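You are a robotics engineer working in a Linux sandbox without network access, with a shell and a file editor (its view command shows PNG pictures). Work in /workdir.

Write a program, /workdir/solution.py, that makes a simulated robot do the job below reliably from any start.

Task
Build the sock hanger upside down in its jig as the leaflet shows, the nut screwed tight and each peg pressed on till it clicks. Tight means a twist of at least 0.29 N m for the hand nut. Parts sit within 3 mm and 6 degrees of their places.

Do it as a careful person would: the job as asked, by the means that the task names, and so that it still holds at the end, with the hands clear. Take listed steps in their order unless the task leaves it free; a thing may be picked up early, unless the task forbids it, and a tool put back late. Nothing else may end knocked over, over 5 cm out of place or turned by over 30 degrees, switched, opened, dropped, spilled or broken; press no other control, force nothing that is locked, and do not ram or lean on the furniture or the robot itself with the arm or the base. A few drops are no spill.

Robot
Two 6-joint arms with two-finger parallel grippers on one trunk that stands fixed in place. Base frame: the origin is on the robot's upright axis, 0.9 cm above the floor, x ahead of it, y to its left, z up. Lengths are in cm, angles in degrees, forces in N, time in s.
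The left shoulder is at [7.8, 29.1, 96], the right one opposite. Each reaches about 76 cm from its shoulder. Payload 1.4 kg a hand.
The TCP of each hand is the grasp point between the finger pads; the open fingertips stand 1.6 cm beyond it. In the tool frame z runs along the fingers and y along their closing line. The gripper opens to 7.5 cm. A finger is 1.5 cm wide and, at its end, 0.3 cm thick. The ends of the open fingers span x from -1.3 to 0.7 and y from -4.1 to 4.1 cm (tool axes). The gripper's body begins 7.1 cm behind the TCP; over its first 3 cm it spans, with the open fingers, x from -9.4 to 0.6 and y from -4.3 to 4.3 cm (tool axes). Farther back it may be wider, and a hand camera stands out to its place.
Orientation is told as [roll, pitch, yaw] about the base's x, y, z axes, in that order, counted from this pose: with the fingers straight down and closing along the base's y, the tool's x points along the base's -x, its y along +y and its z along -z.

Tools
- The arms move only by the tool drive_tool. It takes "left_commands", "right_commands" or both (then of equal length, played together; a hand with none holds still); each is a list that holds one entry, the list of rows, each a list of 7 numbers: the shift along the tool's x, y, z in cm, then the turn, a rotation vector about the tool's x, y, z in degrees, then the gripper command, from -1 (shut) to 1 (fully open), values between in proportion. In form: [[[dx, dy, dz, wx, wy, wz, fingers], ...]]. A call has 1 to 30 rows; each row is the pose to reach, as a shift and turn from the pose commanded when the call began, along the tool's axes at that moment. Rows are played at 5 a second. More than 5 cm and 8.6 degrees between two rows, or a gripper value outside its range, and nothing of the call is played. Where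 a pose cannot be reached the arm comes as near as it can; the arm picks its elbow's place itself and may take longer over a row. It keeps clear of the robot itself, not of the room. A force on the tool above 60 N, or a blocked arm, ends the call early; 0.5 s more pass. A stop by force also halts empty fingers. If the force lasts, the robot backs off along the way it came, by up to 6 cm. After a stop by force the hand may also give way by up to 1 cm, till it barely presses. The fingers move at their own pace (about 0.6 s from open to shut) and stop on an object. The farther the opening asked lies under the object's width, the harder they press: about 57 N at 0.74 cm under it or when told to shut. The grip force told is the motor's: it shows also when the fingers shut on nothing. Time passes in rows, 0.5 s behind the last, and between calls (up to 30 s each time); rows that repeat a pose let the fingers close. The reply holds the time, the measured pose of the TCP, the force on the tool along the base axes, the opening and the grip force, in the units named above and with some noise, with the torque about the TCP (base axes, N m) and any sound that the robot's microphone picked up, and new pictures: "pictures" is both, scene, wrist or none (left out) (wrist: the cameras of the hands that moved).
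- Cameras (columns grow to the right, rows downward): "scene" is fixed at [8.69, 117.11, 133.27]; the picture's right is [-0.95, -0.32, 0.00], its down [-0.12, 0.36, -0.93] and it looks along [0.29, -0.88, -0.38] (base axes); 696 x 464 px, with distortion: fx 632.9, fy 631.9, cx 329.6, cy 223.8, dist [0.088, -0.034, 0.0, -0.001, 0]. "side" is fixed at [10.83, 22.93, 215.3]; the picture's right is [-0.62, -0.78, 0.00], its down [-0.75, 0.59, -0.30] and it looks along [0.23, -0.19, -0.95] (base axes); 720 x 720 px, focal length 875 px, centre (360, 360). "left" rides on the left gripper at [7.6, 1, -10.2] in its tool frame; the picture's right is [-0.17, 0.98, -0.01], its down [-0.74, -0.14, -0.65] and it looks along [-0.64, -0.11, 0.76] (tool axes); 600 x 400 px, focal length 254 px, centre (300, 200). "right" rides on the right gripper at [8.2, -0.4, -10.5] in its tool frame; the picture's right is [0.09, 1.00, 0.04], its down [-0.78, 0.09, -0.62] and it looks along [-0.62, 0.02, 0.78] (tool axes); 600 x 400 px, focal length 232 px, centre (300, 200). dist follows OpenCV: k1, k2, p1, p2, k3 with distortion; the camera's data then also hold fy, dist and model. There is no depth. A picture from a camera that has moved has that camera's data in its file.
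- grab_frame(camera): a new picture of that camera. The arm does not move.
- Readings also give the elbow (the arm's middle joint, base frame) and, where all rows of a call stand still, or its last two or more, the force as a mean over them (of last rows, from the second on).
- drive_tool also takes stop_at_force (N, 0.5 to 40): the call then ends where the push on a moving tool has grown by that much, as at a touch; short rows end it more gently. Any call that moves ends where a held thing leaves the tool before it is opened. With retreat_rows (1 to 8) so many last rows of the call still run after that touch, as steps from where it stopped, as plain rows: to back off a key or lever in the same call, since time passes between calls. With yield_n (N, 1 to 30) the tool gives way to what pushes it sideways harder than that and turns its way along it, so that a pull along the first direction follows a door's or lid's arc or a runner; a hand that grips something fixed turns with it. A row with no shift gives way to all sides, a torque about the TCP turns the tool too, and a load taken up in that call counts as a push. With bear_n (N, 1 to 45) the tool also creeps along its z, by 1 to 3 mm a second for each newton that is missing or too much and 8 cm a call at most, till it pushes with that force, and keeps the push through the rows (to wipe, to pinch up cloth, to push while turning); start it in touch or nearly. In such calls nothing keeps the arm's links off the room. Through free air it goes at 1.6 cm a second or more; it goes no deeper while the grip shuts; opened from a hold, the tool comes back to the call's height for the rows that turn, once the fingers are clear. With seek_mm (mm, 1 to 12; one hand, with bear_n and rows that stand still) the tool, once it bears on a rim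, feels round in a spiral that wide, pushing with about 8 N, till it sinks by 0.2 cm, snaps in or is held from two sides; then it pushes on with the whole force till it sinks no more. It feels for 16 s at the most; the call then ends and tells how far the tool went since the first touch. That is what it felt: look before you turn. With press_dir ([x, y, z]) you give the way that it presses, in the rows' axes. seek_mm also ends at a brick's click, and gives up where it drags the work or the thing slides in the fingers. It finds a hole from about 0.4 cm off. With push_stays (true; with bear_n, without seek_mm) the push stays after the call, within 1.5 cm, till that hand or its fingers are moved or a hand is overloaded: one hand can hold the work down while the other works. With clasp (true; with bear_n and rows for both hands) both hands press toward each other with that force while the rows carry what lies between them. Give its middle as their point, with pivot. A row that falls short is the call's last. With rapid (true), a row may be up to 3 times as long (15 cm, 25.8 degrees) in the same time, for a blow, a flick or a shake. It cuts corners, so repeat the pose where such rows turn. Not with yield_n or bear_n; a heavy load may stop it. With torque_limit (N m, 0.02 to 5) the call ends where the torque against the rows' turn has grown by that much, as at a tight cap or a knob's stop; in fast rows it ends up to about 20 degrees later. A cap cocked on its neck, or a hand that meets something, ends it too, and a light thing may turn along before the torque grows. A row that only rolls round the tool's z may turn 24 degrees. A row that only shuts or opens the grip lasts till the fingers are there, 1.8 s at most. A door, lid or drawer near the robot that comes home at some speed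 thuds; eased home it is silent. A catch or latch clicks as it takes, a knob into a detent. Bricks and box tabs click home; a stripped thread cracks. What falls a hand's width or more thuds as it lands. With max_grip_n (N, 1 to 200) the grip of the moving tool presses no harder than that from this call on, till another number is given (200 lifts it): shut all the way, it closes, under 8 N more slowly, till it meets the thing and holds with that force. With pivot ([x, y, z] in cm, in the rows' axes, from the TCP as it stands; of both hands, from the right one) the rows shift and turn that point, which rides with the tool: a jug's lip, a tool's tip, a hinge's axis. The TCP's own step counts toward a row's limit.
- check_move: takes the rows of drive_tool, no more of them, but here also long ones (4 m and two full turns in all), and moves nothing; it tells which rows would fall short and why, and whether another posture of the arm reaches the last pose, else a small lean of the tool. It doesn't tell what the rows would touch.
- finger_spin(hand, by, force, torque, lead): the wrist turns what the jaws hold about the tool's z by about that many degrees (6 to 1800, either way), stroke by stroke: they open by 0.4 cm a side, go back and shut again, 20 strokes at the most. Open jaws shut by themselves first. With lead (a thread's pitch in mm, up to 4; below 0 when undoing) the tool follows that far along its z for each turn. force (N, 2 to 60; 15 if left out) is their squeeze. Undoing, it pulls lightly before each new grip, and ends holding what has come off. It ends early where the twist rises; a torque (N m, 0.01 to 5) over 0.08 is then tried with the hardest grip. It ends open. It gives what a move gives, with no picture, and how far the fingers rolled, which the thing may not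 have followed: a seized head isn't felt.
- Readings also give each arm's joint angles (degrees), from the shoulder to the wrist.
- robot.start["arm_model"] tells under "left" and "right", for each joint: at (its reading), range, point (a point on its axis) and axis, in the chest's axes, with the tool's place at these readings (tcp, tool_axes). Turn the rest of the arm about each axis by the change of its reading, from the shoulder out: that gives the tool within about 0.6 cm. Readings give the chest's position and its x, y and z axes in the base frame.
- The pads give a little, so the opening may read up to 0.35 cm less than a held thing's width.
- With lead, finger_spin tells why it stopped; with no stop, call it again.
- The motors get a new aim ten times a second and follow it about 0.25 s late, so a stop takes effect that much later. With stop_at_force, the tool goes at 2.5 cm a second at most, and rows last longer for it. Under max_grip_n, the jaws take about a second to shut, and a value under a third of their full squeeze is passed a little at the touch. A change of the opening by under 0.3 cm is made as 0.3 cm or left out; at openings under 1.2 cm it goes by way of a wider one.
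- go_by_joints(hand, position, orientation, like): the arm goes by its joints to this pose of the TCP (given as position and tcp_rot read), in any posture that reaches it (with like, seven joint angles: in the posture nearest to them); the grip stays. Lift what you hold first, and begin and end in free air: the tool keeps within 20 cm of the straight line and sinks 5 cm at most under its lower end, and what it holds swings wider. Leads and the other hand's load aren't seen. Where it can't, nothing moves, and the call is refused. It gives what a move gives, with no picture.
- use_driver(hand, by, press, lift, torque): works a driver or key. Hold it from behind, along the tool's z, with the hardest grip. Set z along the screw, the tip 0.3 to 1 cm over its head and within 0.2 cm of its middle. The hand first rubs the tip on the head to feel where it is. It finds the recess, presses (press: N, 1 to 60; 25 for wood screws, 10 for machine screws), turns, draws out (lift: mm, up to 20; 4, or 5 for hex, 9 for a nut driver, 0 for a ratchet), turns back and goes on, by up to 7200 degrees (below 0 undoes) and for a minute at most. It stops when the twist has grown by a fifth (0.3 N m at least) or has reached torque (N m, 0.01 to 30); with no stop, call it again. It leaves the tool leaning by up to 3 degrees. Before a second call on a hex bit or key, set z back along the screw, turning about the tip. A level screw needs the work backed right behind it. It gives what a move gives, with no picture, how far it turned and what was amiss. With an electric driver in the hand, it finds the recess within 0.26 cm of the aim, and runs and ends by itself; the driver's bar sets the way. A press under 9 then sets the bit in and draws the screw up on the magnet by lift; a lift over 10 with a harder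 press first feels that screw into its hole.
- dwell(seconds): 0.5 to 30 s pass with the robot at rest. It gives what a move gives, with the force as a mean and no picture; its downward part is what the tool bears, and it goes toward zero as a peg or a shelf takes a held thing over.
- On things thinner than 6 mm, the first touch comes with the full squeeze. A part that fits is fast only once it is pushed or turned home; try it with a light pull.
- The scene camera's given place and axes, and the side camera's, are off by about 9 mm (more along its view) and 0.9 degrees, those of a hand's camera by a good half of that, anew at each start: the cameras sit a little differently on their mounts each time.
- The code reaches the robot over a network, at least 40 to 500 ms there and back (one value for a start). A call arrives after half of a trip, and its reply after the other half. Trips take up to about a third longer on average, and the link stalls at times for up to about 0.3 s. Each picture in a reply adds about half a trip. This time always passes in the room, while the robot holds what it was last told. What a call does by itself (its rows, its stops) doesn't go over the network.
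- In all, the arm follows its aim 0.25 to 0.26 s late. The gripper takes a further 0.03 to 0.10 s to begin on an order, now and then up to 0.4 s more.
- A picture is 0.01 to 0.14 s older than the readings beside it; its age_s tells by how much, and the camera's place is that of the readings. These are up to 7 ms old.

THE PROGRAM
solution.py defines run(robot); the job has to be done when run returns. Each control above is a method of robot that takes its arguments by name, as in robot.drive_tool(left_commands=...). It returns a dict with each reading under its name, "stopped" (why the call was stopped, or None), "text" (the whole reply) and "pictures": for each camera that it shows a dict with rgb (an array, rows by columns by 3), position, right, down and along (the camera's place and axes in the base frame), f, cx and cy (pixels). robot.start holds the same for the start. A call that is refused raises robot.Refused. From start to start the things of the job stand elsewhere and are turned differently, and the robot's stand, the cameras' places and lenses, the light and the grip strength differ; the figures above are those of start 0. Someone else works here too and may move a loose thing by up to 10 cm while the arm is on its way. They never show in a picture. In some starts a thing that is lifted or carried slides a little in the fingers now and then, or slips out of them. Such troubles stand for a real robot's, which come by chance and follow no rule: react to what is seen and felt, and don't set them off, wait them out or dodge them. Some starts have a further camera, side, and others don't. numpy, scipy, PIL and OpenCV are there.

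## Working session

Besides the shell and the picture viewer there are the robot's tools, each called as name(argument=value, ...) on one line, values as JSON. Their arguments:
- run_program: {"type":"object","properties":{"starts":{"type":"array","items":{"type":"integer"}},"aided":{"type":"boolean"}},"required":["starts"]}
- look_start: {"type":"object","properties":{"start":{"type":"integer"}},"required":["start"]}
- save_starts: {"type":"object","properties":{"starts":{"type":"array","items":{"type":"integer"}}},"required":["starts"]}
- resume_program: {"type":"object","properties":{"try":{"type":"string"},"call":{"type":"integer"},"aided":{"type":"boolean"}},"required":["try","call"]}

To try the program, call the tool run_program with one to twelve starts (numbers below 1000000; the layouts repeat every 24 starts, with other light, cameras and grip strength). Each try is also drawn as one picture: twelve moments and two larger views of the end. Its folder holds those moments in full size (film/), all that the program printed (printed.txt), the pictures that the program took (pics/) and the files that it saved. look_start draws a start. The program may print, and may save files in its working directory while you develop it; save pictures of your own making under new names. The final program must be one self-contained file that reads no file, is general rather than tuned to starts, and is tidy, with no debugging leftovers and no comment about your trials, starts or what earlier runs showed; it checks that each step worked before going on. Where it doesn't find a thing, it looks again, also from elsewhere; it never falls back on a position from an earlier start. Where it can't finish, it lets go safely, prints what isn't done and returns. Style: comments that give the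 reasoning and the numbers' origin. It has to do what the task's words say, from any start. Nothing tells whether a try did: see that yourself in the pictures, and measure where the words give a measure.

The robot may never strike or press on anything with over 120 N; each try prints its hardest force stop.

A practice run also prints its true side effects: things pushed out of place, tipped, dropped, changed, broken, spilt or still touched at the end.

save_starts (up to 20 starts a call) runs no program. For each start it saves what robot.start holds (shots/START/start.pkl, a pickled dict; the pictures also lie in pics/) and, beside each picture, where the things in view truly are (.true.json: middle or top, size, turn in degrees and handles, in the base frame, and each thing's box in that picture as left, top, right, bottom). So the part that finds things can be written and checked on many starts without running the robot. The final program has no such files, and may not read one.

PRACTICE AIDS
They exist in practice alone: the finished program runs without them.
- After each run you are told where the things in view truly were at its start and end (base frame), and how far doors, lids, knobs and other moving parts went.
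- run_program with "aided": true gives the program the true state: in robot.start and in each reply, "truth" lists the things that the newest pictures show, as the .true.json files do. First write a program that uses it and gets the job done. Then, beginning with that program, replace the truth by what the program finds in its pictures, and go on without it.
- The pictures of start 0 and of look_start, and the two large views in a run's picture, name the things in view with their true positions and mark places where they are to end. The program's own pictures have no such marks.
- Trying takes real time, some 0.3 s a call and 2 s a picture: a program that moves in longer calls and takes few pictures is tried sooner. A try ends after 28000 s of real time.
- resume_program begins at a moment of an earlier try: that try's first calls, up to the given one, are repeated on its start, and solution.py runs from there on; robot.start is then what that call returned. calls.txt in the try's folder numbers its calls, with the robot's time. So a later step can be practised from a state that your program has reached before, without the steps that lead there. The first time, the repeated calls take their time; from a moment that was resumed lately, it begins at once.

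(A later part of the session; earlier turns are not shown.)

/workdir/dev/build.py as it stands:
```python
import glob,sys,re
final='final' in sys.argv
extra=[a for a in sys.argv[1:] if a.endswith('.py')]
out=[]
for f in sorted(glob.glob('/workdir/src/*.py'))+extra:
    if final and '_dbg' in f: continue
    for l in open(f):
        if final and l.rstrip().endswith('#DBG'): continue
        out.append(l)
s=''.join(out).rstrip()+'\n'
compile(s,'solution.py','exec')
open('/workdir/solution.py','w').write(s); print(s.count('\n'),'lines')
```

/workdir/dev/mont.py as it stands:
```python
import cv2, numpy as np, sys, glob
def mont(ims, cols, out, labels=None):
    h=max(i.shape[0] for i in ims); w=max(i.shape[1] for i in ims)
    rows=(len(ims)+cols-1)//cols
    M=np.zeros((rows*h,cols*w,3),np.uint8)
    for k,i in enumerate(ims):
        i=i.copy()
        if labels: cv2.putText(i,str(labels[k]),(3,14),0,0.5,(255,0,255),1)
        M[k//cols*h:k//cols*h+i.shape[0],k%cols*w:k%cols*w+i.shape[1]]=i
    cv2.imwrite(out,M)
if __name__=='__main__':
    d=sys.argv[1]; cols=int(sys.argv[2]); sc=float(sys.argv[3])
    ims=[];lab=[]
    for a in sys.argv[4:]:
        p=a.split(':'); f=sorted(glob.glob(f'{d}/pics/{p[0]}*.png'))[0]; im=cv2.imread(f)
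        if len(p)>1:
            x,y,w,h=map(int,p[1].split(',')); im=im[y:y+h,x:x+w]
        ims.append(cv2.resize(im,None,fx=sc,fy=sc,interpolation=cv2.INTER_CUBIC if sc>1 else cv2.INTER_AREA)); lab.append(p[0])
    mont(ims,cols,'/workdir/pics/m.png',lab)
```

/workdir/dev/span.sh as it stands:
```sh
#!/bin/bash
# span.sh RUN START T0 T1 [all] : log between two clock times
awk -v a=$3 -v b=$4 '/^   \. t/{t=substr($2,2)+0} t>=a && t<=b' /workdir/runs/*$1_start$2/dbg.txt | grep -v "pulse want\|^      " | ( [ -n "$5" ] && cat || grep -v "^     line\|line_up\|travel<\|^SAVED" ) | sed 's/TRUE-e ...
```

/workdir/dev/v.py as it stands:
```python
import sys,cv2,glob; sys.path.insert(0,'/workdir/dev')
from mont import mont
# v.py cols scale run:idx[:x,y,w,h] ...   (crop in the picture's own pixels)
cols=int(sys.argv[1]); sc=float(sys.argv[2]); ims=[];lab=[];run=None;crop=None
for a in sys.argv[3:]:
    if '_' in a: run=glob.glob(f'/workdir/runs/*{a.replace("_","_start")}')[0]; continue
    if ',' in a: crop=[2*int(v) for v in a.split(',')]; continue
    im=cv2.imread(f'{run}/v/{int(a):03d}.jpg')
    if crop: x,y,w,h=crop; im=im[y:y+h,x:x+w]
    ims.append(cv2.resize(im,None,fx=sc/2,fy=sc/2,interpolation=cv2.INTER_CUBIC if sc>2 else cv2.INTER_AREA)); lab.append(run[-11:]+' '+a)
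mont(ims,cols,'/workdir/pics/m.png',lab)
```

```bash
cd /workdir; cat src/55_find.py src/70_job.py
```

```text
# ---------------------------------------------------------------------------
# Finding things. Colours, seen from above, say roughly where a thing may lie;
# only a fit of its edges makes it count as found.
# ---------------------------------------------------------------------------

KIT = {"teal": ("arm", 4), "orange": ("disc", 1), "dark": ("nut", 1),
       "yellow": ("peg", 4), "blue": ("peg", 4), "red": ("peg", 1)}
# How a part rests on a level top, with its middle over the origin. A peg's jaws hang 3 degrees below its socket.
RESTS = {"arm": pose(), "disc": pose(), "nut": pose(), "peg": pose((-PEG_LENGTH / 2, 0, PEG_RADIUS + 0.07), turn(Y * 93))}


def footprint(points, yaw, cell, rim):
    """A template of the points' hull, seen from above: it adds up to 1 inside, and to -1 on a rim around it."""
    half = int((norm(points[:, :2]).max() + rim) / cell) + 2
    inside = np.zeros((2 * half + 1,) * 2, np.uint8)
    cells = (points @ turn(Z * yaw).T)[:, :2] / cell + half
    cv2.fillConvexPoly(inside, cv2.convexHull(np.int32(cells * 8)), 1, shift=3)
    around = (ndimage.distance_transform_edt(inside == 0) <= rim / cell) & (inside == 0)
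    return np.float32(inside / inside.sum() - around / max(around.sum(), 1))


def level_grid(middle, reach, cell):
    steps = np.arange(-reach, reach + cell / 2, cell)
    return np.stack([*np.meshgrid(steps + middle[0], steps + middle[1]), np.zeros((len(steps),) * 2)], -1)


def seen_from_above(picture, image, points):
    """An image's values at a grid of points in the room; 0 outside the picture."""
    pixels, depth = picture.project(points)
    return cv2.remap(np.float32(image), np.float32(pixels), None, cv2.INTER_LINEAR) * (depth > 2)


def best_places(scores, grid, yaws, count, apart):
    """The highest peaks of a stack of score maps, one for each yaw: score, position and yaw."""
    top = scores.max(0)
    for _ in range(count):
        at = np.unravel_index(top.argmax(), top.shape)
        yield top[at], grid[at], yaws[scores[(slice(None), *at)].argmax()]
        top[norm(grid - grid[at]) < apart] = -np.inf


def leaflet_layers():
    """The leaflet shows as print higher up, and as paper that is paler than the table before and beside it."""
    def strip(z, y0, y1, ahead=0.0):
        x = z * math.tan(LEAFLET_LEAN * RAD) + ahead
        return box(x - 0.7, x + 0.7, y0, y1, z, z)[0]

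    layers = [("print", strip(z, -20, 20), 0, 1) for z in (11, 16, 21)]
    for sign in (1, -1):
        layers.append(("white", strip(0, -21, 21, 1.4 * sign), 0, 2 * sign))
        layers += [("white", strip(4, end * (21 - 0.5 * sign), end * (21 - 4 * sign)), 0, 0.6 * sign) for end in (1, -1)]
    return layers


class Finder(Workplace):
    def __init__(self, robot):
        super().__init__(robot)
        self.ground, self.eyes, self.last_seen, self.glimpses = None, [], {}, {}

    def recall(self, hand, picture):
        """Put an arm's model back to where a picture was taken."""
        self.estimator.arm_moved(hand.model, picture.joints)
        picture.pose = hand.model.camera

    def find_fixture(self, views, kind, material, layers, period, table):
        """Search all pictures at once. A layer is (material, points of a level outline, width of its rim, weight)."""
        grid, yaws = level_grid((45, 0), 80, 1.0), np.arange(0, period, 5)
        scores = np.zeros((len(yaws), *grid.shape[:2]))
        clear = [~(picture.hidden | picture.mask(self.things + [self.shelf], self.scale, 3)) for _, picture in views]
        votes = {look: [(2 * likeness(picture.rgb, look) - 1) * free for (_, picture), free in zip(views, clear)]
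                 for look in {layer[0] for layer in layers}}
        for look, points, rim, weight in layers:
            level = grid + Z * (table + points[0, 2])
            total, count = (sum(seen_from_above(picture, image, level) for (_, picture), image in zip(views, images))
                            for images in (votes[look], clear))
            evidence = np.float32(total / (count + 1))
            scores += [weight * cv2.filter2D(evidence, -1, footprint(points, yaw, 1.0, rim)) for yaw in yaws]
        if kind == "leaflet":  # it faces the robot and can't stand in the jig
            scores[np.abs(angle_gap(yaws[:, None, None], np.arctan2(grid[..., 1], grid[..., 0]) / RAD)) > 45] = -np.inf
            scores[:, norm((grid - self.jig.position)[..., :2]) < 18] = -np.inf
        found = []
        for _, position, yaw in best_places(scores, grid, yaws, 3, 5):
            thing = Thing(kind, SHAPES[kind], material, pose(position + Z * table, turn(Z * yaw)), scales=kind != "leaflet")
            slack = doubt((1.3, 1.3, 1.0 if kind == "jig" else 0.02), (0.05, 5 if kind == "leaflet" else 0.05, 3), turn(Z * yaw))
            worth = []
            for hand, picture in views:
                self.recall(hand, picture)
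                fit = self.fit(hand, picture, thing, slack)
                worth.append(fit.support**2 * fit.outline)
            found.append((sum(worth), thing, worth))
        _, thing, worth = max(found, key=lambda entry: entry[0])
        dbg("fixture", kind, [(round(f[0]), f[1].position, round(heading(f[1].pose[:3, 0]))) for f in found])  #DBG
        self.estimator.put(thing, slack, self.jig)
        # Weak evidence first, while the arms' errors are large; the leaflet's print is easily taken for its edge.
        for scatter, index in itertools.product((200, 60 if kind == "leaflet" else 15), np.argsort(worth)[::-1]):
            self.recall(*views[index])
            thing.trust += self.track(*views[index], thing, scatter, 0.45)
        if not thing.trust and kind != "leaflet":  # an unsure leaflet is still worth keeping clear of
            self.estimator.forget(thing)
            return None
        return thing

    def find_fixtures(self, views):
        """Find the jig with its hub, the pin board and the leaflet."""
        plate, top = SHAPES["jig"].corners[0][4:], circle(4, DECK)
        self.jig = self.find_fixture(views, "jig", "wood", [("wood", plate, 4, 1), ("white", top, 0, 0.5)], 90, TABLE_GUESS)
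        if self.jig is None:
            raise Setback("the jig is not in sight")
        self.hub = Thing("hub", SHAPES["hub"], "white", self.jig.pose @ pose(Z * DECK * self.scale))
        self.hub.mounted = True
        self.estimator.put(self.hub, doubt((0.08, 0.08, 0.03), (0.1, 0.1, 0.8)), self.jig)
        self.find_fixture(views, "board", "wood", [("wood", SHAPES["board"].corners[0][4:], 3, 1)], 90, self.table)
        self.find_fixture(views, "leaflet", "white", leaflet_layers(), 360, self.table)

    def heights(self, points, kinds=("jig", "board"), but=None):
        """The height above the table of what lies under each point, up to a part's thickness above the plates."""
        levels = np.arange(0.1, 2.6, 0.2) * self.scale
        probes = (points[:, None] * (1, 1, 0) + np.outer(self.table + levels, Z)).reshape(-1, 3)
        filled = np.zeros(len(probes), bool)
        for thing in self.things:
            if thing is not but and thing.holder is None and thing.kind in kinds:
                filled |= thing.shape.distances(apply(inverse(thing.pose), probes) / self.scale, 0.1) < 0
        return (filled.reshape(len(points), -1) * (levels + 0.1 * self.scale)).max(1)

    def resting(self, kind, position, yaw, but=None):
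        """The pose of a part that lies there with its middle lowest, and its doubt, which is larger near a step."""
        frame = pose((*position[:2], self.table), turn(Z * yaw))
        rest = pose(RESTS[kind][:3, 3] * self.scale, RESTS[kind][:3, :3])
        cloud = apply(rest, CLOUDS[kind] * self.scale)
        even = np.ptp(self.heights(apply(frame, cloud * (1.05, 1.2, 1)), ("jig", "board", *PARTS), but)) < 0.1
        lift, tilt = (0.03, 0.5) if even else (0.2, 3 if kind == "arm" else 7)
        spin = (12, max(tilt, 2), 7) if kind == "peg" else (tilt, tilt, 5)
        along = np.linspace(cloud[:, 0].min(), cloud[:, 0].max(), 21)
        under = np.minimum(self.heights(apply(frame, np.outer(along, X))), PLATE * self.scale)
        slopes = np.linspace(-0.3, 0.3, 31)
        middles = (under - np.outer(slopes, along)).max(1)
        propped = pose(Z * middles.min(), turn(-Y * math.atan(slopes[middles.argmin()]) / RAD))
        return frame @ propped @ rest, doubt((0.35, 0.35, lift), spin, frame[:3, :3])

    def other_ways(self, part):
        """Poses that look much like a part's own: the same way round, and end for end."""
        ends = [part.pose]
        if part.kind in ("arm", "peg"):
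            middle = Z * PEG_LENGTH / 2 * self.scale if part.kind == "peg" else 0 * Z
            along = part.pose[:3, 2 if part.kind == "peg" else 0]
            aside = unit(np.cross(Z, along))
            flip = turn(180 * np.cross(along, aside)) @ turn(aside * 6 * (part.kind == "peg"))
            ends.append(nudged(part.pose @ pose(middle), 0, turn_of(flip)) @ pose(-middle))
        return [[end @ pose(axes=turn(Z * roll)) for roll in ((0, 90) if part.kind == "peg" else (0,))] for end in ends]

    def try_ways(self, hand, picture, part, slack):
        """The best fit for each way round of a part."""
        others = [thing for thing in self.screens() if thing is not part]
        fits = []
        for frames in self.other_ways(part):
            twins = [Thing(part.kind, part.shape, part.material, frame) for frame in frames]
            for twin in twins:
                twin.tints = part.tints
            fits.append(max((self.estimator.fit(hand.model, picture, twin, others, slack) for twin in twins),
                            key=lambda fit: fit.merit))
        return fits

    def review(self, hand, picture, part):
        """Check a loose part against a picture: is it still there, and which way round? Tells whether it was seen."""
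        middle = self.middle(part)
        if not picture.contains(middle):
            return False
        sharpness = min(picture.focal[0] / norm(middle - picture.pose[:3, 3]) / 10, 1.5)**2  # 1 at 10 pixels a cm
        fits = self.try_ways(hand, picture, part, doubt((0.2, 0.2, 0.1), 5 if part.kind == "peg" else 2))
        weight = sharpness * min(fit.shown for fit in fits)**2
        support = max(fit.support for fit in fits)
        part.trust = min(part.trust + weight * np.interp(support, (0.35, 0.6, 0.8), (-3, 0, 1)), 2)
        dbg("      review", part.material, middle, "w %.2f" % weight, [(round(f.support, 2), round(f.merit, 2)) for f in fits], "trust %.1f bias %.2f" % (part.trust, part.bias))  #DBG
        if part.trust < 0:
            self.lose(part)
        if support < 0.6:
            return False
        part.bias = min(part.bias + weight * (fits[0].merit - fits[-1].merit), 0.3)
        best = fits[0] if part.bias >= 0 else fits[-1]
        if not np.allclose(best.start, part.pose) and (part.bias < 0 or weight > 0.4):
            self.enter(part, best.start)
        part.bias = abs(part.bias)
        self.estimator.loosen(part, doubt((0.05, 0.05, 0.01), 0.5))
        if self.track(hand, picture, part):
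            return True
        self.enter(part, best.pose)  # it has been pushed a little
        return self.track(hand, picture, part)

    def lose(self, part):
        self.last_seen[part.material] = self.glimpses[part.material] = self.middle(part)
        self.estimator.forget(part)

    def enter(self, part, frame):
        middle = apply(frame, part.shape.middle * self.scale)
        part.frame = frame
        yaw = heading(frame[:3, 2 if part.kind == "peg" else 0])
        self.estimator.put(part, self.resting(part.kind, middle, yaw, part)[1], self.jig)

    def discover(self, hand, picture, material):
        """Enter the parts of one colour that a picture shows and that aren't known yet."""
        kind = KIT[material][0]
        outline = apply(RESTS[kind], CLOUDS[kind]) * self.scale
        height = self.table + outline[:, 2].mean()
        like = likeness(picture.rgb, material)
        if material in ("yellow", "orange", "red"):  # on and near wood, only what is more vivid than the wood counts
            wood = self.jig.tints.get(hand.side, COLOURS["wood"][::2])
            hue, saturation, _ = hsv(picture.rgb)
            like *= ramp(np.abs(angle_gap(hue, wood[0])) / 50 + saturation - wood[1], 0.1, 0.25)
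        blind = picture.hidden | picture.mask([self.shelf] + [t for t in self.things if t.kind == "leaflet"], self.scale, 3)
        known = picture.mask([thing for thing in self.things if thing.kind in PARTS], self.scale, 2)
        count, labels, boxes, centres = cv2.connectedComponentsWithStats(np.uint8((like > 0.5) & ~blind & ~known))
        area = cv2.contourArea(cv2.convexHull(np.float32(outline[:, :2])))
        yaws = np.arange(0, 180, {"arm": 6, "peg": 12}.get(kind, 180))
        for label in range(1, count):
            centre = picture.on_level(centres[label], height)
            reach = norm(centre - picture.pose[:3, 3])
            share = boxes[label, cv2.CC_STAT_AREA] * (picture.project(centre)[1] / picture.focal[0])**2 / area
            if not 0.2 < share < 8 or reach > 55:
                continue
            grid = level_grid(centre, 2 * SHAPES[kind].radius + 3, 0.25)
            level = grid + Z * (height + min(self.heights(centre[None])[0], PLATE))
            blob = cv2.dilate(np.uint8(labels == label), np.ones((5, 5), np.uint8)) * like
            for _ in range(1 + int(share)):
                plan = seen_from_above(picture, blob * ~known, level)
                scores = np.array([cv2.filter2D(plan, -1, footprint(outline, yaw, 0.25, 0.5)) for yaw in yaws])
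                places = [place for place in best_places(scores, grid, yaws, 2, 1.0) if place[0] > 0.2]
                part = next(filter(None, (self.prove(hand, picture, material, *place[1:]) for place in places)), None)
                if part is None:
                    break
                known |= picture.mask([part], self.scale, 2)

    def prove(self, hand, picture, material, position, yaw):
        """Enter a part that is thought to lie there, if its edges bear that out."""
        kind = KIT[material][0]
        frame, slack = self.resting(kind, position, yaw)
        fit = max(self.try_ways(hand, picture, Thing(kind, SHAPES[kind], material, frame), slack), key=lambda fit: fit.merit)
        middle = apply(fit.pose, SHAPES[kind].middle * self.scale)
        dbg("      prove", material, middle, "sup %.2f shown %.2f out %.0f sur %.1f" % (fit.support, fit.shown, fit.outline, fit.surprise))  #DBG
        taken = any(thing.shape.distances(apply(inverse(thing.pose), middle[None]) / self.scale, 1)[0] < 0.25
                    for thing in self.things if thing.kind in PARTS)
        if taken:
            return None
        # Where it has been glimpsed before, less of it needs to show: a part close behind the jig's block never shows whole.
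        least = 0.35 if norm(middle - self.glimpses.get(material, 0)) < 3 and fit.support > 0.8 else 0.6
        if fit.support < 0.72 or fit.shown < least or fit.surprise > 5:
< truncated lines 246-298 >
...ravel(hand, links, None if hand.held else hand.OPEN, picture=True)
                return hand, hand.picture()
        raise Setback("no camera can get near that place")

    def search(self, material, count):
        """Look over the table, beginning where such a part was glimpsed or last seen, till enough of them are known."""
        points = level_grid((45, 0), 80, 4).reshape(-1, 3) + Z * (self.table + 1.5)
        hull = cv2.convexHull(np.float32(self.ground))
        beyond = np.array([-cv2.pointPolygonTest(hull, (float(x), float(y)), True) for x, y, _ in points])
        order = norm(points - self.last_seen.get(material, self.jig.position)) + 3 * np.maximum(beyond, 0)
        left = (beyond < 18) & (self.heights(points) < 2)
        looked = []
        for _ in range(30):
            if len(self.loose(material)) >= count or not left.any():
                break
            target = self.glimpses.get(material)
            if target is None or self.heights(target[None], PARTS)[0] or sum(norm(target - old) < 4 for old in looked) > 2:
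                target = points[left][order[left].argmin()]
            looked.append(target)
            left &= norm(points - target) > 5
            with contextlib.suppress(Setback):
                hand, picture = self.inspect(target)
                self.scan(hand, picture)
                eye = picture.pose[:3, 3]
                shown = seen_from_above(picture, ~picture.hidden, points[None])[0] > 0.5
                whole = [self.in_sight(eye, points + shift) for shift in circle(1.5, 0, sides=3)]
                left &= ~(shown & picture.contains(points, 25) & np.all(whole, 0) & (norm(points - eye) < 34))

    def gather(self, material, count, enough=None):
        """Make sure of this many loose parts of a colour, or of enough to go on: where and which way round they lie."""
        for _ in range(2):
            self.search(material, enough or count)
            for part, _ in itertools.product(self.loose(material), range(2)):
                if part in self.things and (part.trust < 1 or part.bias < {"arm": 0.04, "peg": 0.12}.get(part.kind, 0)):
                    with contextlib.suppress(Setback):
                        self.scan(*self.inspect(self.middle(part)))
            for part in sorted(self.loose(material), key=lambda part: -part.trust)[count:]:
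                self.estimator.forget(part)  # more than the kit has

    def survey(self):
        """Calibrate the cameras, sweep them over the table from above the leaflet's height, and find everything."""
        views = []
        for hand in self.hands:
            self.calibrate(hand)
            hand.follow([hand.park], opening=hand.OPEN, picture=True)
            views.append((hand, hand.picture()))
        for hand in self.hands:
            for outward, *others in ((45, 8, -8, 82), (0, 15, -22, 77), (-45, 15, -22, 77), (-55, 0, 3, 84), (-10, 0, 3, 84)):
                hand.follow([np.array([outward * np.sign(hand.park[0]), *others, 0, 0])], picture=True)
                views.append((hand, hand.picture()))
            hand.follow([hand.park])
        try:
            self.find_fixtures(views)
            for view in views:
                self.recall(*view)
                self.scan(*view)
        finally:
            for hand in self.hands:
                hand.read(hand.reply)
        self.mark_ground()
        return True

    def take_stock(self):
        for material, (_, count) in KIT.items():
            self.gather(material, count)
        self.mark_ground()
        dbg('STOCK', round(self.scale, 3), [(p.material, round(p.trust, 1), round(p.bias, 2)) for p in self.loose()]); checkpoint(self, 'stock')  #DBG
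        return True

    def mark_ground(self):
        """The table is known to reach as far as things stand on it."""
        corners = [apply(thing.pose, thing.shape.corners[0] * self.scale) for thing in self.things if thing.trust >= 1]
        self.ground = np.vstack([points[points[:, 2] < self.table + 3, :2] for points in corners])



# ---------------------------------------------------------------------------
# The job, in the leaflet's order: the arms on the hub's pins, the disc, the
# nut, yellow pegs on the inner studs, blue ones on the outer, red on the nut
# ---------------------------------------------------------------------------

class Job(Fastener):
    RISKY = 11  # what a grip costs whose fingers come down 40 degrees askew, or brush another part

    def __init__(self, robot):
        super().__init__(robot)
        self.planner, self.seats, self.troubles = Raker(self), {}, (Setback, robot.Refused)
        self.ready, self.strokes_left = set(), 50

    def seats_for(self, material, built):
        """The leaflet's places for the parts of a colour, on what has been built so far."""
        if material == "teal":
            places = [(self.hub, pose(axes=turn(Z * 90 * k)) @ pose(X * (PIN_RADIUS - ARM_HOLE))) for k in range(4)]
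        elif material == "orange":
            places = [(self.hub, pose(Z * ARM_HEIGHT))]
        elif material == "dark":
            places = [(built["orange"][0].part, pose(Z * DISC_HEIGHT))]
        elif material == "red":
            places = [(built["dark"][0].part, pose(Z * NUT_HEIGHT))]
        else:
            places = [(arm.part, pose((ARM_STUDS[material], 0, ARM_HEIGHT))) for arm in built["teal"]]
        return [Seat(*place) for place in places]

    def confirm(self, hand, seat):
        """Check that a part shows on its seat, from other sides too if need be. If not, it is loose again, or lost."""
        part, picture = seat.part, hand.picture()
        for attempt in range(4):
            if attempt:
                hand, picture = self.inspect(self.middle(part))
            for thing in (self.jig, seat.base):
                self.track(hand, picture, thing)
            there, free = (self.fit(hand, picture, part, doubt(slack, 8 * slack)) for slack in (0, 0.4))
            shift = norm(apply(free.pose, self.hole(part)) - apply(there.start, self.hole(part)))
            moved = free.support > 0.7 and free.merit > there.merit + 0.12
            askew = moved and shift > (0.7 if part.kind == "peg" else 0.4)
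            dbg("  CONFIRM", "%.2f/%.2f %.2f/%.2f shift %.2f" % (there.support, free.support, there.merit, free.merit, shift), truth_of(part, self.scale))  #DBG
            if askew and attempt:
                break
            if moved and not askew:
                part.frame = free.pose
                self.estimator.put(part, doubt(0.2, 3), seat.base)
            if not askew and self.track(hand, picture, part) or part.kind == "peg" and seat.fast:
                return
        seat.part, seat.fast, part.mounted = None, False, False
        if askew:
            part.frame = free.pose
            self.estimator.put(part, doubt(0.2, 3), seat.base)
        else:
            self.lose(part)
        raise Setback(f"the {part.kind} did not stay on its seat")

    def mount(self, leg):
        hand, part, seat = leg.hand, leg.part, leg.seat
        if part.kind == "peg":
            seat.fast = self.plug(leg)
        else:
            self.thread(leg)
        if part.kind in ("arm", "disc"):
            self.lower(leg)
            seat.fast = True
        self.let_go(hand, seat)
        self.confirm(hand, seat)

    def carry(self, leg):
        style = leg.hand, leg.grasp.yaw, leg.grasp.tilt
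        toll = self.planner.mistrust[style] + 3
        self.planner.mistrust[style] += toll  # it stays only if the leg fails
        self.pick(leg)
        if leg.seat:
            self.mount(leg)
            self.planner.mistrust.clear()
        else:
            if leg.end is not None:
                self.lay_down(leg.hand, leg.end)
            self.planner.mistrust[style] -= toll

    def rake(self, part, seats):
        """Slide a part along till it is easy to grip; tells whether there was a way to."""
        raked = False
        while part and self.strokes_left and (stroke := self.planner.stroke_for(part)):
            raked = True
            self.strokes_left -= 1
            if stroke.fetch:
                self.planner.mistrust[stroke.hand] += 0.5  # if it gets nowhere, the other hand is to try
                self.carry(stroke.fetch)
            elif (part := self.stroke(part, stroke)) and (leg := self.planner.plan(part, seats, True)) and leg.risk < self.RISKY - 3:
                break
        for hand in self.hands:
            if hand.held:
                self.lay_down(hand, self.planner.spot_for(hand))
        return raked

    def make_ready(self):
        """Clear the jig, and fetch what is out of reach or would be once the hanger stands; tells whether all is ready."""
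        built, ghosts = {}, []
        for material, (kind, count) in KIT.items():
            self.gather(material, count)
            seats = built[material] = self.seats_for(material, built)
            for seat in seats:
                seat.part = Thing(kind, SHAPES[kind], material, seat.pose(self.scale))
                seat.part.mounted = True
                ghosts.append(seat.part)
            for part in self.loose(material):
                if part not in self.ready and self.fetch(part, seats, ghosts):
                    return False
                self.ready.add(part)
        return True

    def fetch(self, part, seats, ghosts):
        """Take a part a step toward the open table if it lies in the jig, or badly; tells whether it did."""
        later, in_jig = self.planner.plan(part, seats, True, ghosts), self.heights(self.middle(part)[None], ("jig",))[0]
        hemmed_in = in_jig or not later or later.risk > 5 and norm(part.position - self.jig.position) < 22
        now = hemmed_in and self.planner.plan(part, seats, True, direct=False)
        if hemmed_in: dbg("CLEAR?", part.material, part.position, later and round(later.risk, 1), now and round(now.risk, 1))  #DBG
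        leg = now if now and (in_jig or not later or later.risk > now.risk + 3) else later
        if (not leg or leg.risk > self.RISKY) and self.rake(part, seats):
            return True
        if leg is not later:
            self.carry(leg)
        return leg is not later

    def advance(self, material, seats):
        """Take a loose part of a colour one step toward one of these seats."""
        self.gather(material, len(seats), 1)
        parts = self.loose(material)
        # Far seats first: the hand has to reach over the near ones.
        for seat in sorted(seats, key=lambda seat: -norm(seat.pose(self.scale)[:2, 3])):
            for relays, limit in ((False, 9), (True, math.inf)):
                legs = [self.planner.plan(part, [seat], relays) for part in parts]
                legs = [leg for leg in legs if leg and leg.cost < limit]
                if legs:
                    leg = min(legs, key=lambda leg: leg.cost)
                    if leg.risk < self.RISKY + 3 or not self.rake(leg.part, seats):
                        self.carry(leg)
                    return
        if not any(self.rake(part, seats) for part in parts):
            raise Setback(f"no {material} {KIT[material][0]} is in sight and in reach")

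    def find_hanger(self):
        """Make sure, from several sides if need be, that the hanger still sits in its jig."""
        for _ in range(5):
            hand, _ = self.inspect(self.hub.position + Z * 2)
            self.rattle(5)
            self.hanger_seen = any(self.look(hand, [self.jig] + self.hanger)[1:])
            if self.hanger_seen:
                return
        raise Mishap("the hanger has left its jig")

    def fill(self, material):
        """Take the next step with the parts of a colour; tells whether they are all fast on their seats."""
        if not self.hanger_seen and len(self.hanger) > 1:  # the bare white hub may be lost in glare
            self.find_hanger()
        seats = self.seats.setdefault(material, self.seats_for(material, self.seats))
        for seat in seats:
            if seat.part and not seat.fast:
                if seat.tried:
                    self.confirm(self.inspect(seat.part.position)[0], seat)
                seat.tried = True
                seat.fast = self.tighten(seat) if seat.part.kind == "nut" else self.press_home(seat)
                break
        else:
            if not all(seat.part for seat in seats):
                self.advance(material, [seat for seat in seats if seat.part is None])
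        checkpoint(self, material + str(sum(bool(seat.part) + bool(seat.fast) for seat in seats) / 2))  #DBG
        return all(seat.fast for seat in seats)

    def recover(self):
        """Lift the hands out of trouble, and lay down what they still hold."""
        for hand in self.hands:
            if not hand.parked:
                hand.relax()
                if not hand.held and hand.opening < hand.gap + 0.1:
                    hand.grip(hand.gap + SPARE)
                hand.move(nudged(hand.model.pose, Z * np.clip(self.table + 20 - hand.model.pose[2, 3], 0, 3.5)))
            if hand.held and hand.gap < 0.2:
                self.lose(hand.held)
                hand.held = None
            elif hand.held:
                self.lay_down(hand, self.planner.spot_for(hand))

    def persist(self, step, *arguments):
        """Repeat a step till it tells that it is done; after a setback, get clear first."""
        setback = None
        for _ in range(40):
            try:
                if setback:
                    self.recover()
                setback = None
                if step(*arguments):
                    return
            except self.troubles as trouble:
                setback = trouble
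                dbg("SETBACK", setback); DBG["setbacks"] += 1; assert DBG["setbacks"] < DBG["most"]  #DBG
        raise setback or Setback("it makes no headway")

    def build(self):
        for step in (self.survey, self.take_stock, self.make_ready):
            self.persist(step)
        for material in KIT:
            self.persist(self.fill, material)

    def withdraw(self):
        """Put down what is still held, and park both hands clear of the work."""
        self.recover()
        for hand in self.hands:
            if not hand.parked:
                self.travel(hand, hand.park)
        return True

    def undone(self):
        counts = {material: count - sum(seat.fast for seat in self.seats.get(material, ())) for material, (_, count) in KIT.items()}
        return ", ".join(f"{count} {material} {KIT[material][0]}(s)" for material, count in counts.items() if count)


def run(robot):
    job = Job(robot)
    try:
        job.build()
        print("The sock hanger is built: the nut is tight and every peg is home.")
    except (Mishap, *job.troubles) as trouble:
        print(f"Stopped, as {trouble}. Not fixed in place: {job.undone()}.")
    with contextlib.suppress(*job.troubles):
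        job.persist(job.withdraw)
    flush_pic()  #DBG
```

```bash
cd /workdir; python dev/build.py; python dev/brief.py 045 39 | head -30; sed -n 246,300p src/55_find.py
```

```text
2789 lines
 233 STOCK 0.96 [
 233 CLEAR? teal [70.93 -2.83 74.02] None None
 233 v239  RAKE? teal [70.93 -2.84 74.02] [('l', -8.6, array([-5.2, -9.1]), None) |
 257 CLEAR? yellow [ 39.8 -54.86 74.78] 5.4 0.8
 257 v241  yellow r x2.9 y180 t-12 s0/0 (40,-55) c9.9 relay |T
 294 v247  teal r x-2.4 y0 t12 s0/0 (54,-16) c1.3 seat |hllwC
 340 v258  teal r x0.6 y180 t12 s-20/0 (54,-7) c8.6 seat | !the arm is not where it was
 360 v262  teal r x-2.4 y180 t34 s0/0 (58,-15) c11.5 relay | !the arm is not where it was
 367 v263  teal r x-2.4 y0 t24 s0/0 (59,-13) c2.6 seat |hllllllhlllhlllllhlllllhllllllhllllll !the arm did not find its pin
 658 v311  teal r x-2.4 y0 t-12 s0/0 (56,-20) c1.7 seat |hllllllhlsllwwwwC
 805 v335  teal r x-0.8 y-120 t44 s0/0 (64,-22) c15.2 relay |T
 831 v340  teal r x-2.4 y180 t34 s0/0 (57,-16) c1.9 seat |hlC
 859 v349  teal r x-0.8 y-120 t44 s0/0 (67,-10) c14.7 relay |T
 883 v354  teal r x-2.4 y180 t44 s0/0 (64,-20) c2.3 seat |hllwC
 928 v365  orange r x0.0 y0 t44 s45/0 (63,-44) c2.8 seat |hlwC
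 960 v375  dark r x0.0 y0 t12 s0/0 (10,-62) c1.1 seat |hlC
 987 v384  TIGHTEN right (0, 0.4, 0, 0) 110 -121 |oooooooooooT
1386 v396  yellow r x2.9 y0 t-24 s0/0 (37,-54) c2.1 seat |hlspC
1438 v407  PRESS right (0, 1.5, 0, 12) 82 -93 |(35)
1464 v409  yellow r x2.9 y0 t-12 s0/0 (33,-44) c1.2 seat |hlspC
1512 v420  PRESS right (0, 1.5, 0, 12) 89 -128 |(35)
1537 v422  yellow r x2.9 y0 t-24 s0/0 (27,-36) c1.5 seat |hlspC
1589 v433  PRESS right (0, 1.5, 0, 12) 117 -107 |(40)
1618 v435  yellow r x2.9 y180 t24 s0/0 (29,-43) c2.2 seat |hls(25)C
1661 v445  blue r x2.9 y0 t-32 s0/0 (13,-54) c1.6 seat |hlspC
1711 v456  PRESS right (0, 1.5, 0, 24) 5 -16 |(32)
1738 v458  blue r x2.9 y0 t-12 s0/0 (41,-23) c0.9 seat |hlspC
1788 v469  PRESS right (0, 1.5, 0, 12) 82 -135 |(32)
1812 v471  blue r x3.7 y0 t-12 s-10/0 (59,-52) c5.2 seat |hlspC
1860 v482  PRESS right (0, 1.5, 0, 12) 124 -100 |(28)
            if fit.support > 0.6:
                self.glimpses[material] = middle
            return None
        part = fit.thing
        self.estimator.put(part, slack, self.jig)
        self.estimator.believe(hand.model, fit, 3)
        self.review(hand, picture, part)
        return part

    def scan(self, hand, picture):
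        """Bring everything that a picture shows up to date; gives the loose parts that were seen again."""
        for thing in self.things:
            if thing.kind in ("jig", "board"):
                self.track(hand, picture, thing)
        seen = [part for part in self.loose() if self.review(hand, picture, part)]
        for material, (_, count) in KIT.items():
            if sum(t.material == material and (t.mounted or t in seen or t.holder is not None) for t in self.things) < count:
                self.discover(hand, picture, material)
        return seen

    def loose(self, material=None):
        return [thing for thing in self.things if thing.kind in PARTS and not thing.mounted
                and thing.holder is None and material in (None, thing.material)]

    def in_sight(self, eye, points):
        """Which points no fixture and no mounted part hides from an eye."""
        free = np.ones(len(points), bool)
        for thing in self.things + [self.shelf]:
            if thing.mounted or thing.kind not in PARTS:
                into, size = inverse(thing.pose), self.scale if thing.scales else 1.0
                free &= ~thing.shape.hides(apply(into, eye) / size, apply(into, points) / size)
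        return free

    def inspect(self, target):
        """Take a close picture of a place, from another side than the last times; gives the hand and the picture."""
        options = []
        around = target + circle(2.2, 0.3, sides=8)
        for hand, swivel, tilt, reach in itertools.product(self.hands, (0, -35, 35, -75, 75, -90, 90), (-15, 0, 15, 30), (20, 25, 32)):
            outward, camera = heading(target - MOUNT[hand.side]), hand.model.camera_on_tool
            axes = tool_axes(outward + swivel, tilt)
            # The place is to show a little above the picture's middle, clear of the fingers.
            eye = target - axes @ camera[:3, :3] @ turn(X * 18) @ Z * reach
            if abs(swivel) == 90:  # with the place at the picture's side, the tool can lean, and the camera gets farther out
                axes = turn(-30 * turn(Z * outward)[:, 1]) @ axes
            links = hand.model.links_for(pose(eye - axes @ camera[:3, 3], axes))
            if joint_room(hand.model.joints_for(links)) > 1:
                cost = reach / 8 + abs(swivel) / 80 + abs(tilt) / 40 + 8 * np.mean(~self.in_sight(eye, around))
                cost += sum(3 * ramp(norm(eye - old), 12, 0) for old in self.eyes[-12:]) + 0.4 * hand.parked
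                options.append((cost, hand, links, eye))
        for _, hand, links, eye in sorted(options, key=lambda option: option[0]):
            if self.cost_at(hand, links, hand.OPEN, self.obstacles(hand), hand.load, 1.5) < 0.5:
                self.eyes.append(eye)
                self.travel(hand, links, None if hand.held else hand.OPEN, picture=True)
                return hand, hand.picture()
        raise Setback("no camera can get near that place")
```

```bash
cd /workdir; dev/span.sh 045 39 233 400 all | cut -c1-220 | grep -v "review \(yellow\|blue\|red\|dark\|orange\)" | head -120
```

```text
 . t233.0 r travel<inspect [59.65 -9.72 89.47] lag [-0.4 -2.2 0.5 -1.4 -1.3 -0.8] F [12.1, 5.2, 0.0] gap 7.51 
STOCK 0.96 [('dark', 2.0, 0.0), ('yellow', 2, 0.3), ('yellow', 2, 0.3), ('yellow', 2, 0.3), ('blue', 2, 0.3), ('blue', 2.0, 0.3), ('red', 1.4, 0.3), ('teal', 2, 0.26), ('blue', 2, 0.3), ('bl
SAVED stock clock 233.0
CLEAR? teal [70.93 -2.83 74.02] None None
RAKE? teal [70.93 -2.84 74.02] [('l', -8.6, array([-5.2, -9.1]), None), ('r', -7.4, array([-4.3, -7.4]), None), ('r', -8.1, array([-6.6, -5.5]), 12)]
 . t240.2 r travel<travel [15.48 -47.55 102.71] lag [-0.4 -0.9 0.7 1.1 -0.8 0.3] F [4.6, -3.8, 3.6] gap 7.51 
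 . t241.1 r rest<travel<stroke [15.48 -47.57 102.7 ] lag [0. 0. -0. 0.1 -0.1 0. ] F [0.7, -0.7, 0.5] gap 7.51 
 . t244.8 l travel<stroke [57.57 43.33 92.89] lag [-0.1 1.5 -1.9 -1.5 -1. 1.7] F [-11.0, -2.8, -2.6] gap 0.0 
 . t248.3 l travel<stroke [71.5 1.21 78.16] lag [0.4 1.6 -0.9 -2.6 -0.5 0.7] F [-15.1, 5.9, 5.1] gap 0.0 
 . t249.7 l move<settle [71.8 1.61 76.93] lag [0.5 1.8 -0.9 -2.3 -1.2 1. ] F [-13.7, 6.3, 5.3] gap 0.0 
 . t255.6 l stroke<rake [66.9 -6.8 74.86] lag [-0.7 2.7 -0.8 3.8 0.8 -1.2] F [-10.7, 10.1, 7.5] gap 0.0 
 . t257.1 l move<stroke [67.19 -7.24 79.51] lag [-0.3 -2.1 1.2 1.5 -1. -0.3] F [13.0, -8.0, -3.6] gap 0.0 
 RAKED [-5.25 -9.09 0. ] T [-3.73 -7.99 0.19] tilt 0/0 foot [74.1, 76.2] yaw before 132 [-34. 75. -36. -9. -7. 79.]
CLEAR? yellow [39.8 -54.86 74.78] 5.4 0.8
PICK peg yellow right (2.85, -0.47, 180, -12) (0, 0) [39.8 -54.86 74.78] cost 9.9 relay
 . t263.1 l travel<travel [49. 48.2 97.16] lag [0.2 -1.8 1.2 2. 1.1 -1.5] F [9.2, 4.1, 2.7] gap 0.0 
 . t266.2 l travel<travel [16.55 47.58 102.54] lag [0.6 -1.3 1. 1.2 1.1 -1.1] F [4.0, 3.7, 2.7] gap 0.0 
 . t267.1 l rest<travel<pick [16.55 47.48 102.53] lag [0.1 0.1 -0.1 -0.1 0.1 0.4] F [1.2, -0.2, 0.2] gap 0.0 
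 . t270.0 r travel<pick [41.12 -52.12 79.24] lag [0.3 1.7 -2. -0.7 1.2 1.5] F [-7.0, 5.2, 2.6] gap 2.87 
 . t271.6 r move<settle [41.42 -52.47 77.6 ] lag [0.3 1.5 -0.8 -1.4 -1.1 0.9] F [-4.4, 3.2, 2.2] gap 2.87 
 . t273.0 r pulse<settle<pick [41.46 -52.37 77.52] lag [0.1 -0.1 0.1 -0.1 -0.2 -0.2] F [-1.4, 0.5, 0.0] gap 2.87 
 . t274.4 r move<pick [41.32 -52.42 76.07] lag [0.4 1.7 0.7 -1.5 -1.4 -1.1] F [-0.5, -1.0, 3.1] gap 2.87 
 . t275.5 r pulse<settle<pick [41.32 -52.44 75.72] lag [0.1 -0.4 -0.1 0.2 0.1 -0. ] F [1.7, -1.8, -0.7] gap 2.87 
 . t276.6 r pulse<settle<pick [41.37 -52.29 75.79] lag [-0.1 -0.3 0. -0.2 -0.1 0.2] F [-0.1, -0.5, -0.8] gap 2.87 
 at grasp err [-0.01 -0.04 -0.09] T [-0.3 -0.48 0.22] tilt 93/92 foot [73.9, 75.8]
 . t277.9 r grip<shut<pick [41.38 -52.29 75.79] lag [-0.1 -0.3 0.1 -0.2 -0.1 0.1] F [0.3, -1.0, 0.2] gap 1.04 
 . t279.2 r move<pick [41.62 -52.4 79.41] lag [-0. -1.7 -0.8 1.7 0. 0.9] F [-0.6, 0.0, -3.3] gap 1.01 
 lifted gap 1.01 T [-0.36 -0.53 0.14] tilt 93/93 foot [77.5, 79.4]
 . t280.3 l rest<travel<lay_down [16.56 47.48 102.52] lag [0.1 0. -0. -0. -0. 0. ] F [0.6, -0.1, -0.6] gap 0.0 
 . t284.7 r travel<lay_down [34.43 -52.7 86.24] lag [0.4 -2.4 1.1 -1.2 -1.4 -2.5] F [7.3, -6.0, 0.2] gap 1.01 
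 . t288.6 r travel<lay_down [35.41 -56.9 79.36] lag [0.4 1.3 0.7 -1.4 -0.7 -0.6] F [-0.9, -0.6, 3.1] gap 1.01 
 . t290.9 r move<lay_down [35.39 -56.95 75.86] lag [0.4 1.4 0.8 -1.6 -1.4 -1. ] F [0.2, -1.4, 2.8] gap 1.01 
 . t291.8 r relax<let_go<lay_down [35.54 -57.06 75.93] lag [-0.1 -0.1 -0. 0.3 0.2 -0. ] F [2.3, -1.3, 0.5] gap 1.01 
 . t293.1 r grip<let_go<lay_down [35.54 -57.05 75.93] lag [-0.1 -0.1 -0.1 0.4 0.2 -0.1] F [1.8, -1.1, 0.0] gap 2.32 
 . t294.6 r move<let_go [35.61 -57.02 79.2 ] lag [-0.1 -2.3 -0.5 1.2 0.1 0.9] F [0.5, -0.9, -5.0] gap 2.32 
 laid True T [-0.37 -0.45 0.18] tilt 93/93 foot [73.9, 75.8]
PICK arm teal right (-2.4, 0.22, 0, 12) (0, 0) [53.62 -16.18 74.07] cost 1.3 seat
 . t301.9 r travel<pick [51.98 -18.34 79.54] lag [-0.3 1.7 0.8 -1.7 0.4 0.6] F [0.1, 1.0, 4.1] gap 2.73 
 . t303.6 r move<settle [52.12 -18.39 77.6 ] lag [-0.4 1.4 1.1 -1.8 1.4 0.9] F [-0.3, 0.4, 3.0] gap 2.73 
 . t304.9 r move<pick [52.1 -18.39 75.93] lag [-0.3 1.1 1.6 -2. 1.4 1. ] F [-1.9, 0.2, 2.7] gap 2.73 
 . t306.1 r pulse<settle<pick [51.98 -18.37 75.85] lag [-0.1 -0.5 0.2 -0.3 0. -0.2] F [-2.0, -0.9, -0.4] gap 2.73 
 at grasp err [0.01 0.03 -0.13] T [0.33 -0.68 0.14] tilt 0/1 foot [74.1, 76.2]
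 . t307.3 r grip<shut<pick [51.95 -18.37 75.84] lag [-0.2 -0.4 0. -0.1 0.1 -0.2] F [-5.3, -1.8, 0.7] gap 1.39 
 . t308.6 r move<pick [52.26 -18.25 79.48] lag [-0.1 -2.4 -0.1 1.3 0.1 -0. ] F [-0.2, 0.3, -3.9] gap 1.39 
 lifted gap 1.39 T [0.15 -0.8 0.02] tilt 1/0 foot [77.7, 79.9]
 . t313.2 r travel<landings [51.38 -35.44 86.15] lag [0.1 1.3 1. -1.8 -0.7 0.8] F [0.1, 0.6, 3.8] gap 1.39 
 . t314.7 r move<landings [51.48 -35.39 84.47] lag [0.2 1.2 1.1 -1.7 -0.4 1.2] F [-0.2, -0.5, 3.8] gap 1.39 
 hover [-0.01 -0.14 1.49] T [0.1 -0.71 0.11] tilt 0/0 foot [82.8, 85.0]
 line [-0.16 -0.12] air 0.48
 . t315.9 r pulse<line_up<landings [51.88 -35.52 84.54] lag [0. -0.1 -0.1 0.6 0.1 -0.1] F [1.3, -0.6, 0.1] gap 1.39 
 line [0.26 -0.16] air 0.50
 . t317.0 r pulse<line_up<landings [51.78 -35.46 84.51] lag [-0. -0.4 0.1 0. 0. -0.2] F [0.9, 0.8, -0.3] gap 1.39 
 line [0.16 -0.05] air 0.49
 . t318.1 r pulse<line_up<landings [51.69 -35.51 84.52] lag [-0. -0.5 0.3 -0.3 -0.1 0.2] F [1.9, -0.3, -0.2] gap 1.39 
 line [0.05 -0.09] air 0.50
 . t319.2 r pulse<line_up<landings [51.52 -35.43 84.53] lag [-0.1 -0.3 0. -0.4 -0. -0. ] F [-1.4, 0.3, -0.2] gap 1.39 
 line [-0.14 0.02] air 0.53
 . t320.3 r pulse<line_up<landings [51.64 -35.43 84.54] lag [-0.1 -0.5 0.3 -0.3 -0.1 -0.1] F [4.2, 0.3, 0.6] gap 1.39 
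 line [-0.01 0.03] air 0.53
 . t321.6 r land<landings<thread [51.55 -35.42 84.16] lag [-0.1 2.2 0.2 -0.6 0. -0. ] F [-6.1, 0.9, 3.7] gap 1.39 
 . t322.5 r land<landings<thread [51.55 -35.42 84.15] lag [-0.1 2.6 0.2 -0.6 0. -0. ] F [-3.4, 0.8, 4.4] gap 1.39 
 . t324.6 r sink<push<landings [51.55 -35.43 84.12] lag [-0. 2.2 1.8 -1.9 0.2 -0. ] F [-1.9, 1.0, 8.1] gap 1.39 
 land [0.1 0.16 1.2 ] want [0. 0. 1.01] T [0.08 -0.63 0.13] tilt 0/1 foot [82.6, 84.6]
 line [0.3 0.25] air 0.00
 . t325.6 r jog<lift<line_up [51.61 -35.28 84.3 ] lag [-0.1 -2.4 0.1 -0.2 0.1 -0.1] F [4.9, 0.1, -2.2] gap 1.39 
 line [0.28 0.25] air 0.14
 . t326.7 r pulse<line_up<landings [51.35 -35.56 84.27] lag [-0.1 -0.5 0.2 -0.4 0.3 0. ] F [2.7, -0.6, -1.1] gap 1.39 
 line [-0. -0.04] air 0.15
 . t327.8 r pulse<line_up<landings [51.34 -35.55 84.26] lag [-0.1 -0.4 0.2 -0.2 -0. -0.1] F [0.8, 0.6, -0.5] gap 1.39 
 line [-0.01 -0.01] air 0.14
 . t329.1 r land<landings<thread [51.33 -35.54 84.09] lag [-0.1 1.8 0.3 -0.7 0. -0.1] F [-10.6, 1.6, 2.5] gap 1.39 
 . t331.2 r sink<push<landings [51.36 -35.49 83.76] lag [-0.1 2.2 1.2 -1. 0.1 -0.1] F [-2.9, 0.5, 7.2] gap 1.39 
 land [-0.07 -0.06 0.86] want [-0.11 -0.01 1.2 ] T [0.05 -0.76 0.06] tilt 1/2 foot [82.0, 84.3]
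 . t336.6 r sink<push<lower [51.56 -35.41 83.22] lag [-0.2 2. 1.6 -1.3 0.1 -0.5] F [1.2, -0.4, 7.1] gap 1.39 
 lower [-0.04 -0. 0.29] T [0.1 -0.69 0.11] tilt 1/2 foot [81.5, 83.7]
 . t337.7 r relax<let_go<mount [51.51 -35.48 83.27] lag [-0.1 -0.3 0.2 -0.3 -0. -0. ] F [2.8, 0.1, 2.7] gap 1.39 
 . t339.0 r grip<let_go<mount [51.51 -35.49 83.28] lag [-0. -0.3 0.2 -0.3 -0. -0. ] F [4.2, -0.8, 0.7] gap 2.67 
 . t340.5 r move<let_go [51.44 -35.51 86.83] lag [0.1 -2.2 -0.7 1.1 -0.1 -0. ] F [0.6, 0.7, -4.6] gap 2.67 
 CONFIRM 0.92/0.94 0.80/0.81 shift 0.21 T [0.04 -0.94 0.26] tilt 0/0 foot [81.5, 83.6]
SAVED teal1.0 clock 340.5
PICK arm teal right (0.6, 0.22, 180, 12) (-20, 0) [53.68 -7.4 74.43] cost 8.6 seat
 . t344.2 r travel<pick [52.74 -7.61 79.87] lag [-0.4 1.6 1.1 -1.8 -0.5 0.5] F [1.5, 1.2, 4.0] gap 3.77 
SETBACK the arm is not where it was
 . t345.6 r relax<recover<persist [52.77 -7.47 79.94] lag [-0.1 -0.5 0.3 -0. -0.1 -0.1] F [-1.1, -0.9, -1.8] gap 3.77 
 . t346.9 r grip<recover<persist [52.79 -7.46 79.94] lag [-0.1 -0.5 0.4 -0.1 -0.1 0. ] F [-5.0, -1.6, -1.2] gap 5.08 
 . t348.6 r move<recover [52.33 -7.65 82.05] lag [-0.1 1. -2.7 2.2 -0. -0. ] F [-9.9, -4.5, -2.3] gap 5.08 
 . t351.1 r travel<inspect [50.78 -13.4 82.27] lag [-0.2 -2.5 1.4 -1.9 -1.5 1.5] F [10.3, 4.2, -2.9] gap 7.48 
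 . t355.6 r travel<inspect [59.53 -13.13 84.73] lag [-0.5 1.5 -0.9 1.1 1.5 -2.6] F [-13.1, -4.5, -0.9] gap 7.48 
 . t356.9 r travel<inspect [61.43 -12.18 85.09] lag [-0.3 1.4 -0.5 0.7 1.2 -1.7] F [-15.1, -5.9, -0.6] gap 7.48 
 . t360.0 r travel<inspect [54.57 -18.15 83.32] lag [-0.4 -2.5 1.5 0.6 1.5 1.4] F [12.4, 2.9, -2.2] gap 7.48 
PICK arm teal right (-2.4, 0.22, 180, 34) (0, 0) [57.6 -14.61 74.02] cost 11.5 relay
 . t363.1 r travel<pick [58.73 -13.32 79.36] lag [0.1 1.6 0.9 -1.6 0.2 0.7] F [0.7, 1.2, 2.7] gap 2.73 
SETBACK the arm is not where it was
 . t364.3 r relax<recover<persist [58.88 -13.3 79.47] lag [-0.1 -0.4 0.2 -0. 0.1 -0. ] F [-5.5, -0.8, 0.2] gap 2.73 
 . t366.0 r grip<recover<persist [58.87 -13.28 79.46] lag [-0.1 -0.4 0.2 -0. 0. 0.1] F [0.1, -0.4, -0.7] gap 4.03 
 . t367.3 r move<recover [59.36 -13.16 83.43] lag [-0. -2.3 -0.4 1.9 -0. 0. ] F [0.0, -0.5, -3.1] gap 4.03 
PICK arm teal right (-2.4, 0.22, 0, 24) (0, 0) [58.69 -13.48 74.25] cost 2.6 seat
 . t369.9 r travel<pick [56.66 -15.59 79.57] lag [0. 1.4 1.1 -1.8 -0.8 -0.5] F [0.4, 0.6, 3.6] gap 2.73 
 . t371.7 r move<settle [56.27 -16.01 77.53] lag [-0.4 -2.5 1.2 -1.5 1.2 -1. ] F [10.9, 3.2, -2.9] gap 2.73 
 . t373.3 r move<settle [55.81 -16.99 77.41] lag [-0.3 -2.7 1.7 -2. 1.4 -0.9] F [12.8, 4.2, -2.9] gap 2.73 
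 . t374.7 r move<pick [55.69 -16.84 76.27] lag [-0.4 1.5 1.2 -1.8 1. 1. ] F [0.8, 1.1, 3.7] gap 2.73 
 . t375.8 r pulse<settle<pick [55.76 -16.93 76.24] lag [-0.2 -0.4 0.1 0.1 0.1 -0.4] F [3.3, 0.1, -1.2] gap 2.73 
 at grasp err [0.01 0.1 0.05] T [0.21 -0.75 -0.35] tilt 0/5 foot [74.1, 76.2]
 . t377.1 r grip<shut<pick [55.76 -16.93 76.23] lag [-0.2 -0.4 -0. 0.3 -0. -0.4] F [3.7, 1.2, -0.2] gap 1.36 
 . t378.4 r move<pick [55.95 -16.83 80.13] lag [-0.2 -1.7 -1.3 2.2 0. -0.1] F [0.1, 0.6, -4.2] gap 1.36 
 lifted gap 1.36 T [0.23 -0.76 -0.33] tilt 1/4 foot [78.0, 80.2]
 . t383.3 r travel<landings [48.71 -34.81 90.18] lag [-0.4 -2.2 0.8 1.3 -1.5 1.9] F [12.0, -1.5, 0.3] gap 1.36 
 . t385.8 r travel<landings [46.13 -41.18 86.31] lag [-0.2 1.3 0.9 -1.6 -0.9 0.6] F [1.1, -0.3, 2.6] gap 1.36 
 . t387.3 r move<landings [46.28 -41.42 85.02] lag [0.4 1.2 1.1 -1.5 -1.6 1.1] F [0.2, -1.4, 3.2] gap 1.36 
 hover [0.02 -0.15 1.48] T [-0.18 -0.66 0.18] tilt 0/0 foot [83.0, 85.0]
 line [-0.13 -0.12] air 0.48
 . t388.6 r pulse<line_up<landings [46.41 -41.49 85.02] lag [-0. -0.3 0.2 0. 0.2 -0.3] F [1.7, 0.0, -0.2] gap 1.36 
 line [0.09 -0.14] air 0.49
 . t389.6 r pulse<line_up<landings [46.39 -41.33 84.98] lag [-0.1 -0.5 0.3 -0.3 -0.2 0. ] F [2.7, 0.0, 0.1] gap 1.36 
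 line [0.02 0.03] air 0.48
 . t390.9 r land<landings<thread [46.31 -41.3 84.46] lag [-0.1 1.7 0.5 -0.4 0. 0.1] F [-4.9, -0.2, 2.5] gap 1.36 
 . t393.1 r sink<push<landings [46.3 -41.29 84.4 ] lag [-0. 2.1 1.8 -1.5 0.2 0.1] F [-1.1, 0.4, 7.7] gap 1.36 
 land [0.07 0.08 1.05] want [0. 0. 1.01] T [-0.21 -0.67 0.15] tilt 2/2 foot [82.2, 84.6]
 line [0.1 0.08] air 0.00
 . t394.1 r jog<lift<line_up [46.3 -41.27 84.56] lag [-0.1 -2.2 0.1 -0.1 -0. 0. ] F [5.4, -0.1, -3.5] gap 1.36 
```

```bash
cd /workdir; python dev/v.py 3 0.7 045_39 258 259 260 261 262 263
```

```text
(no output)
```

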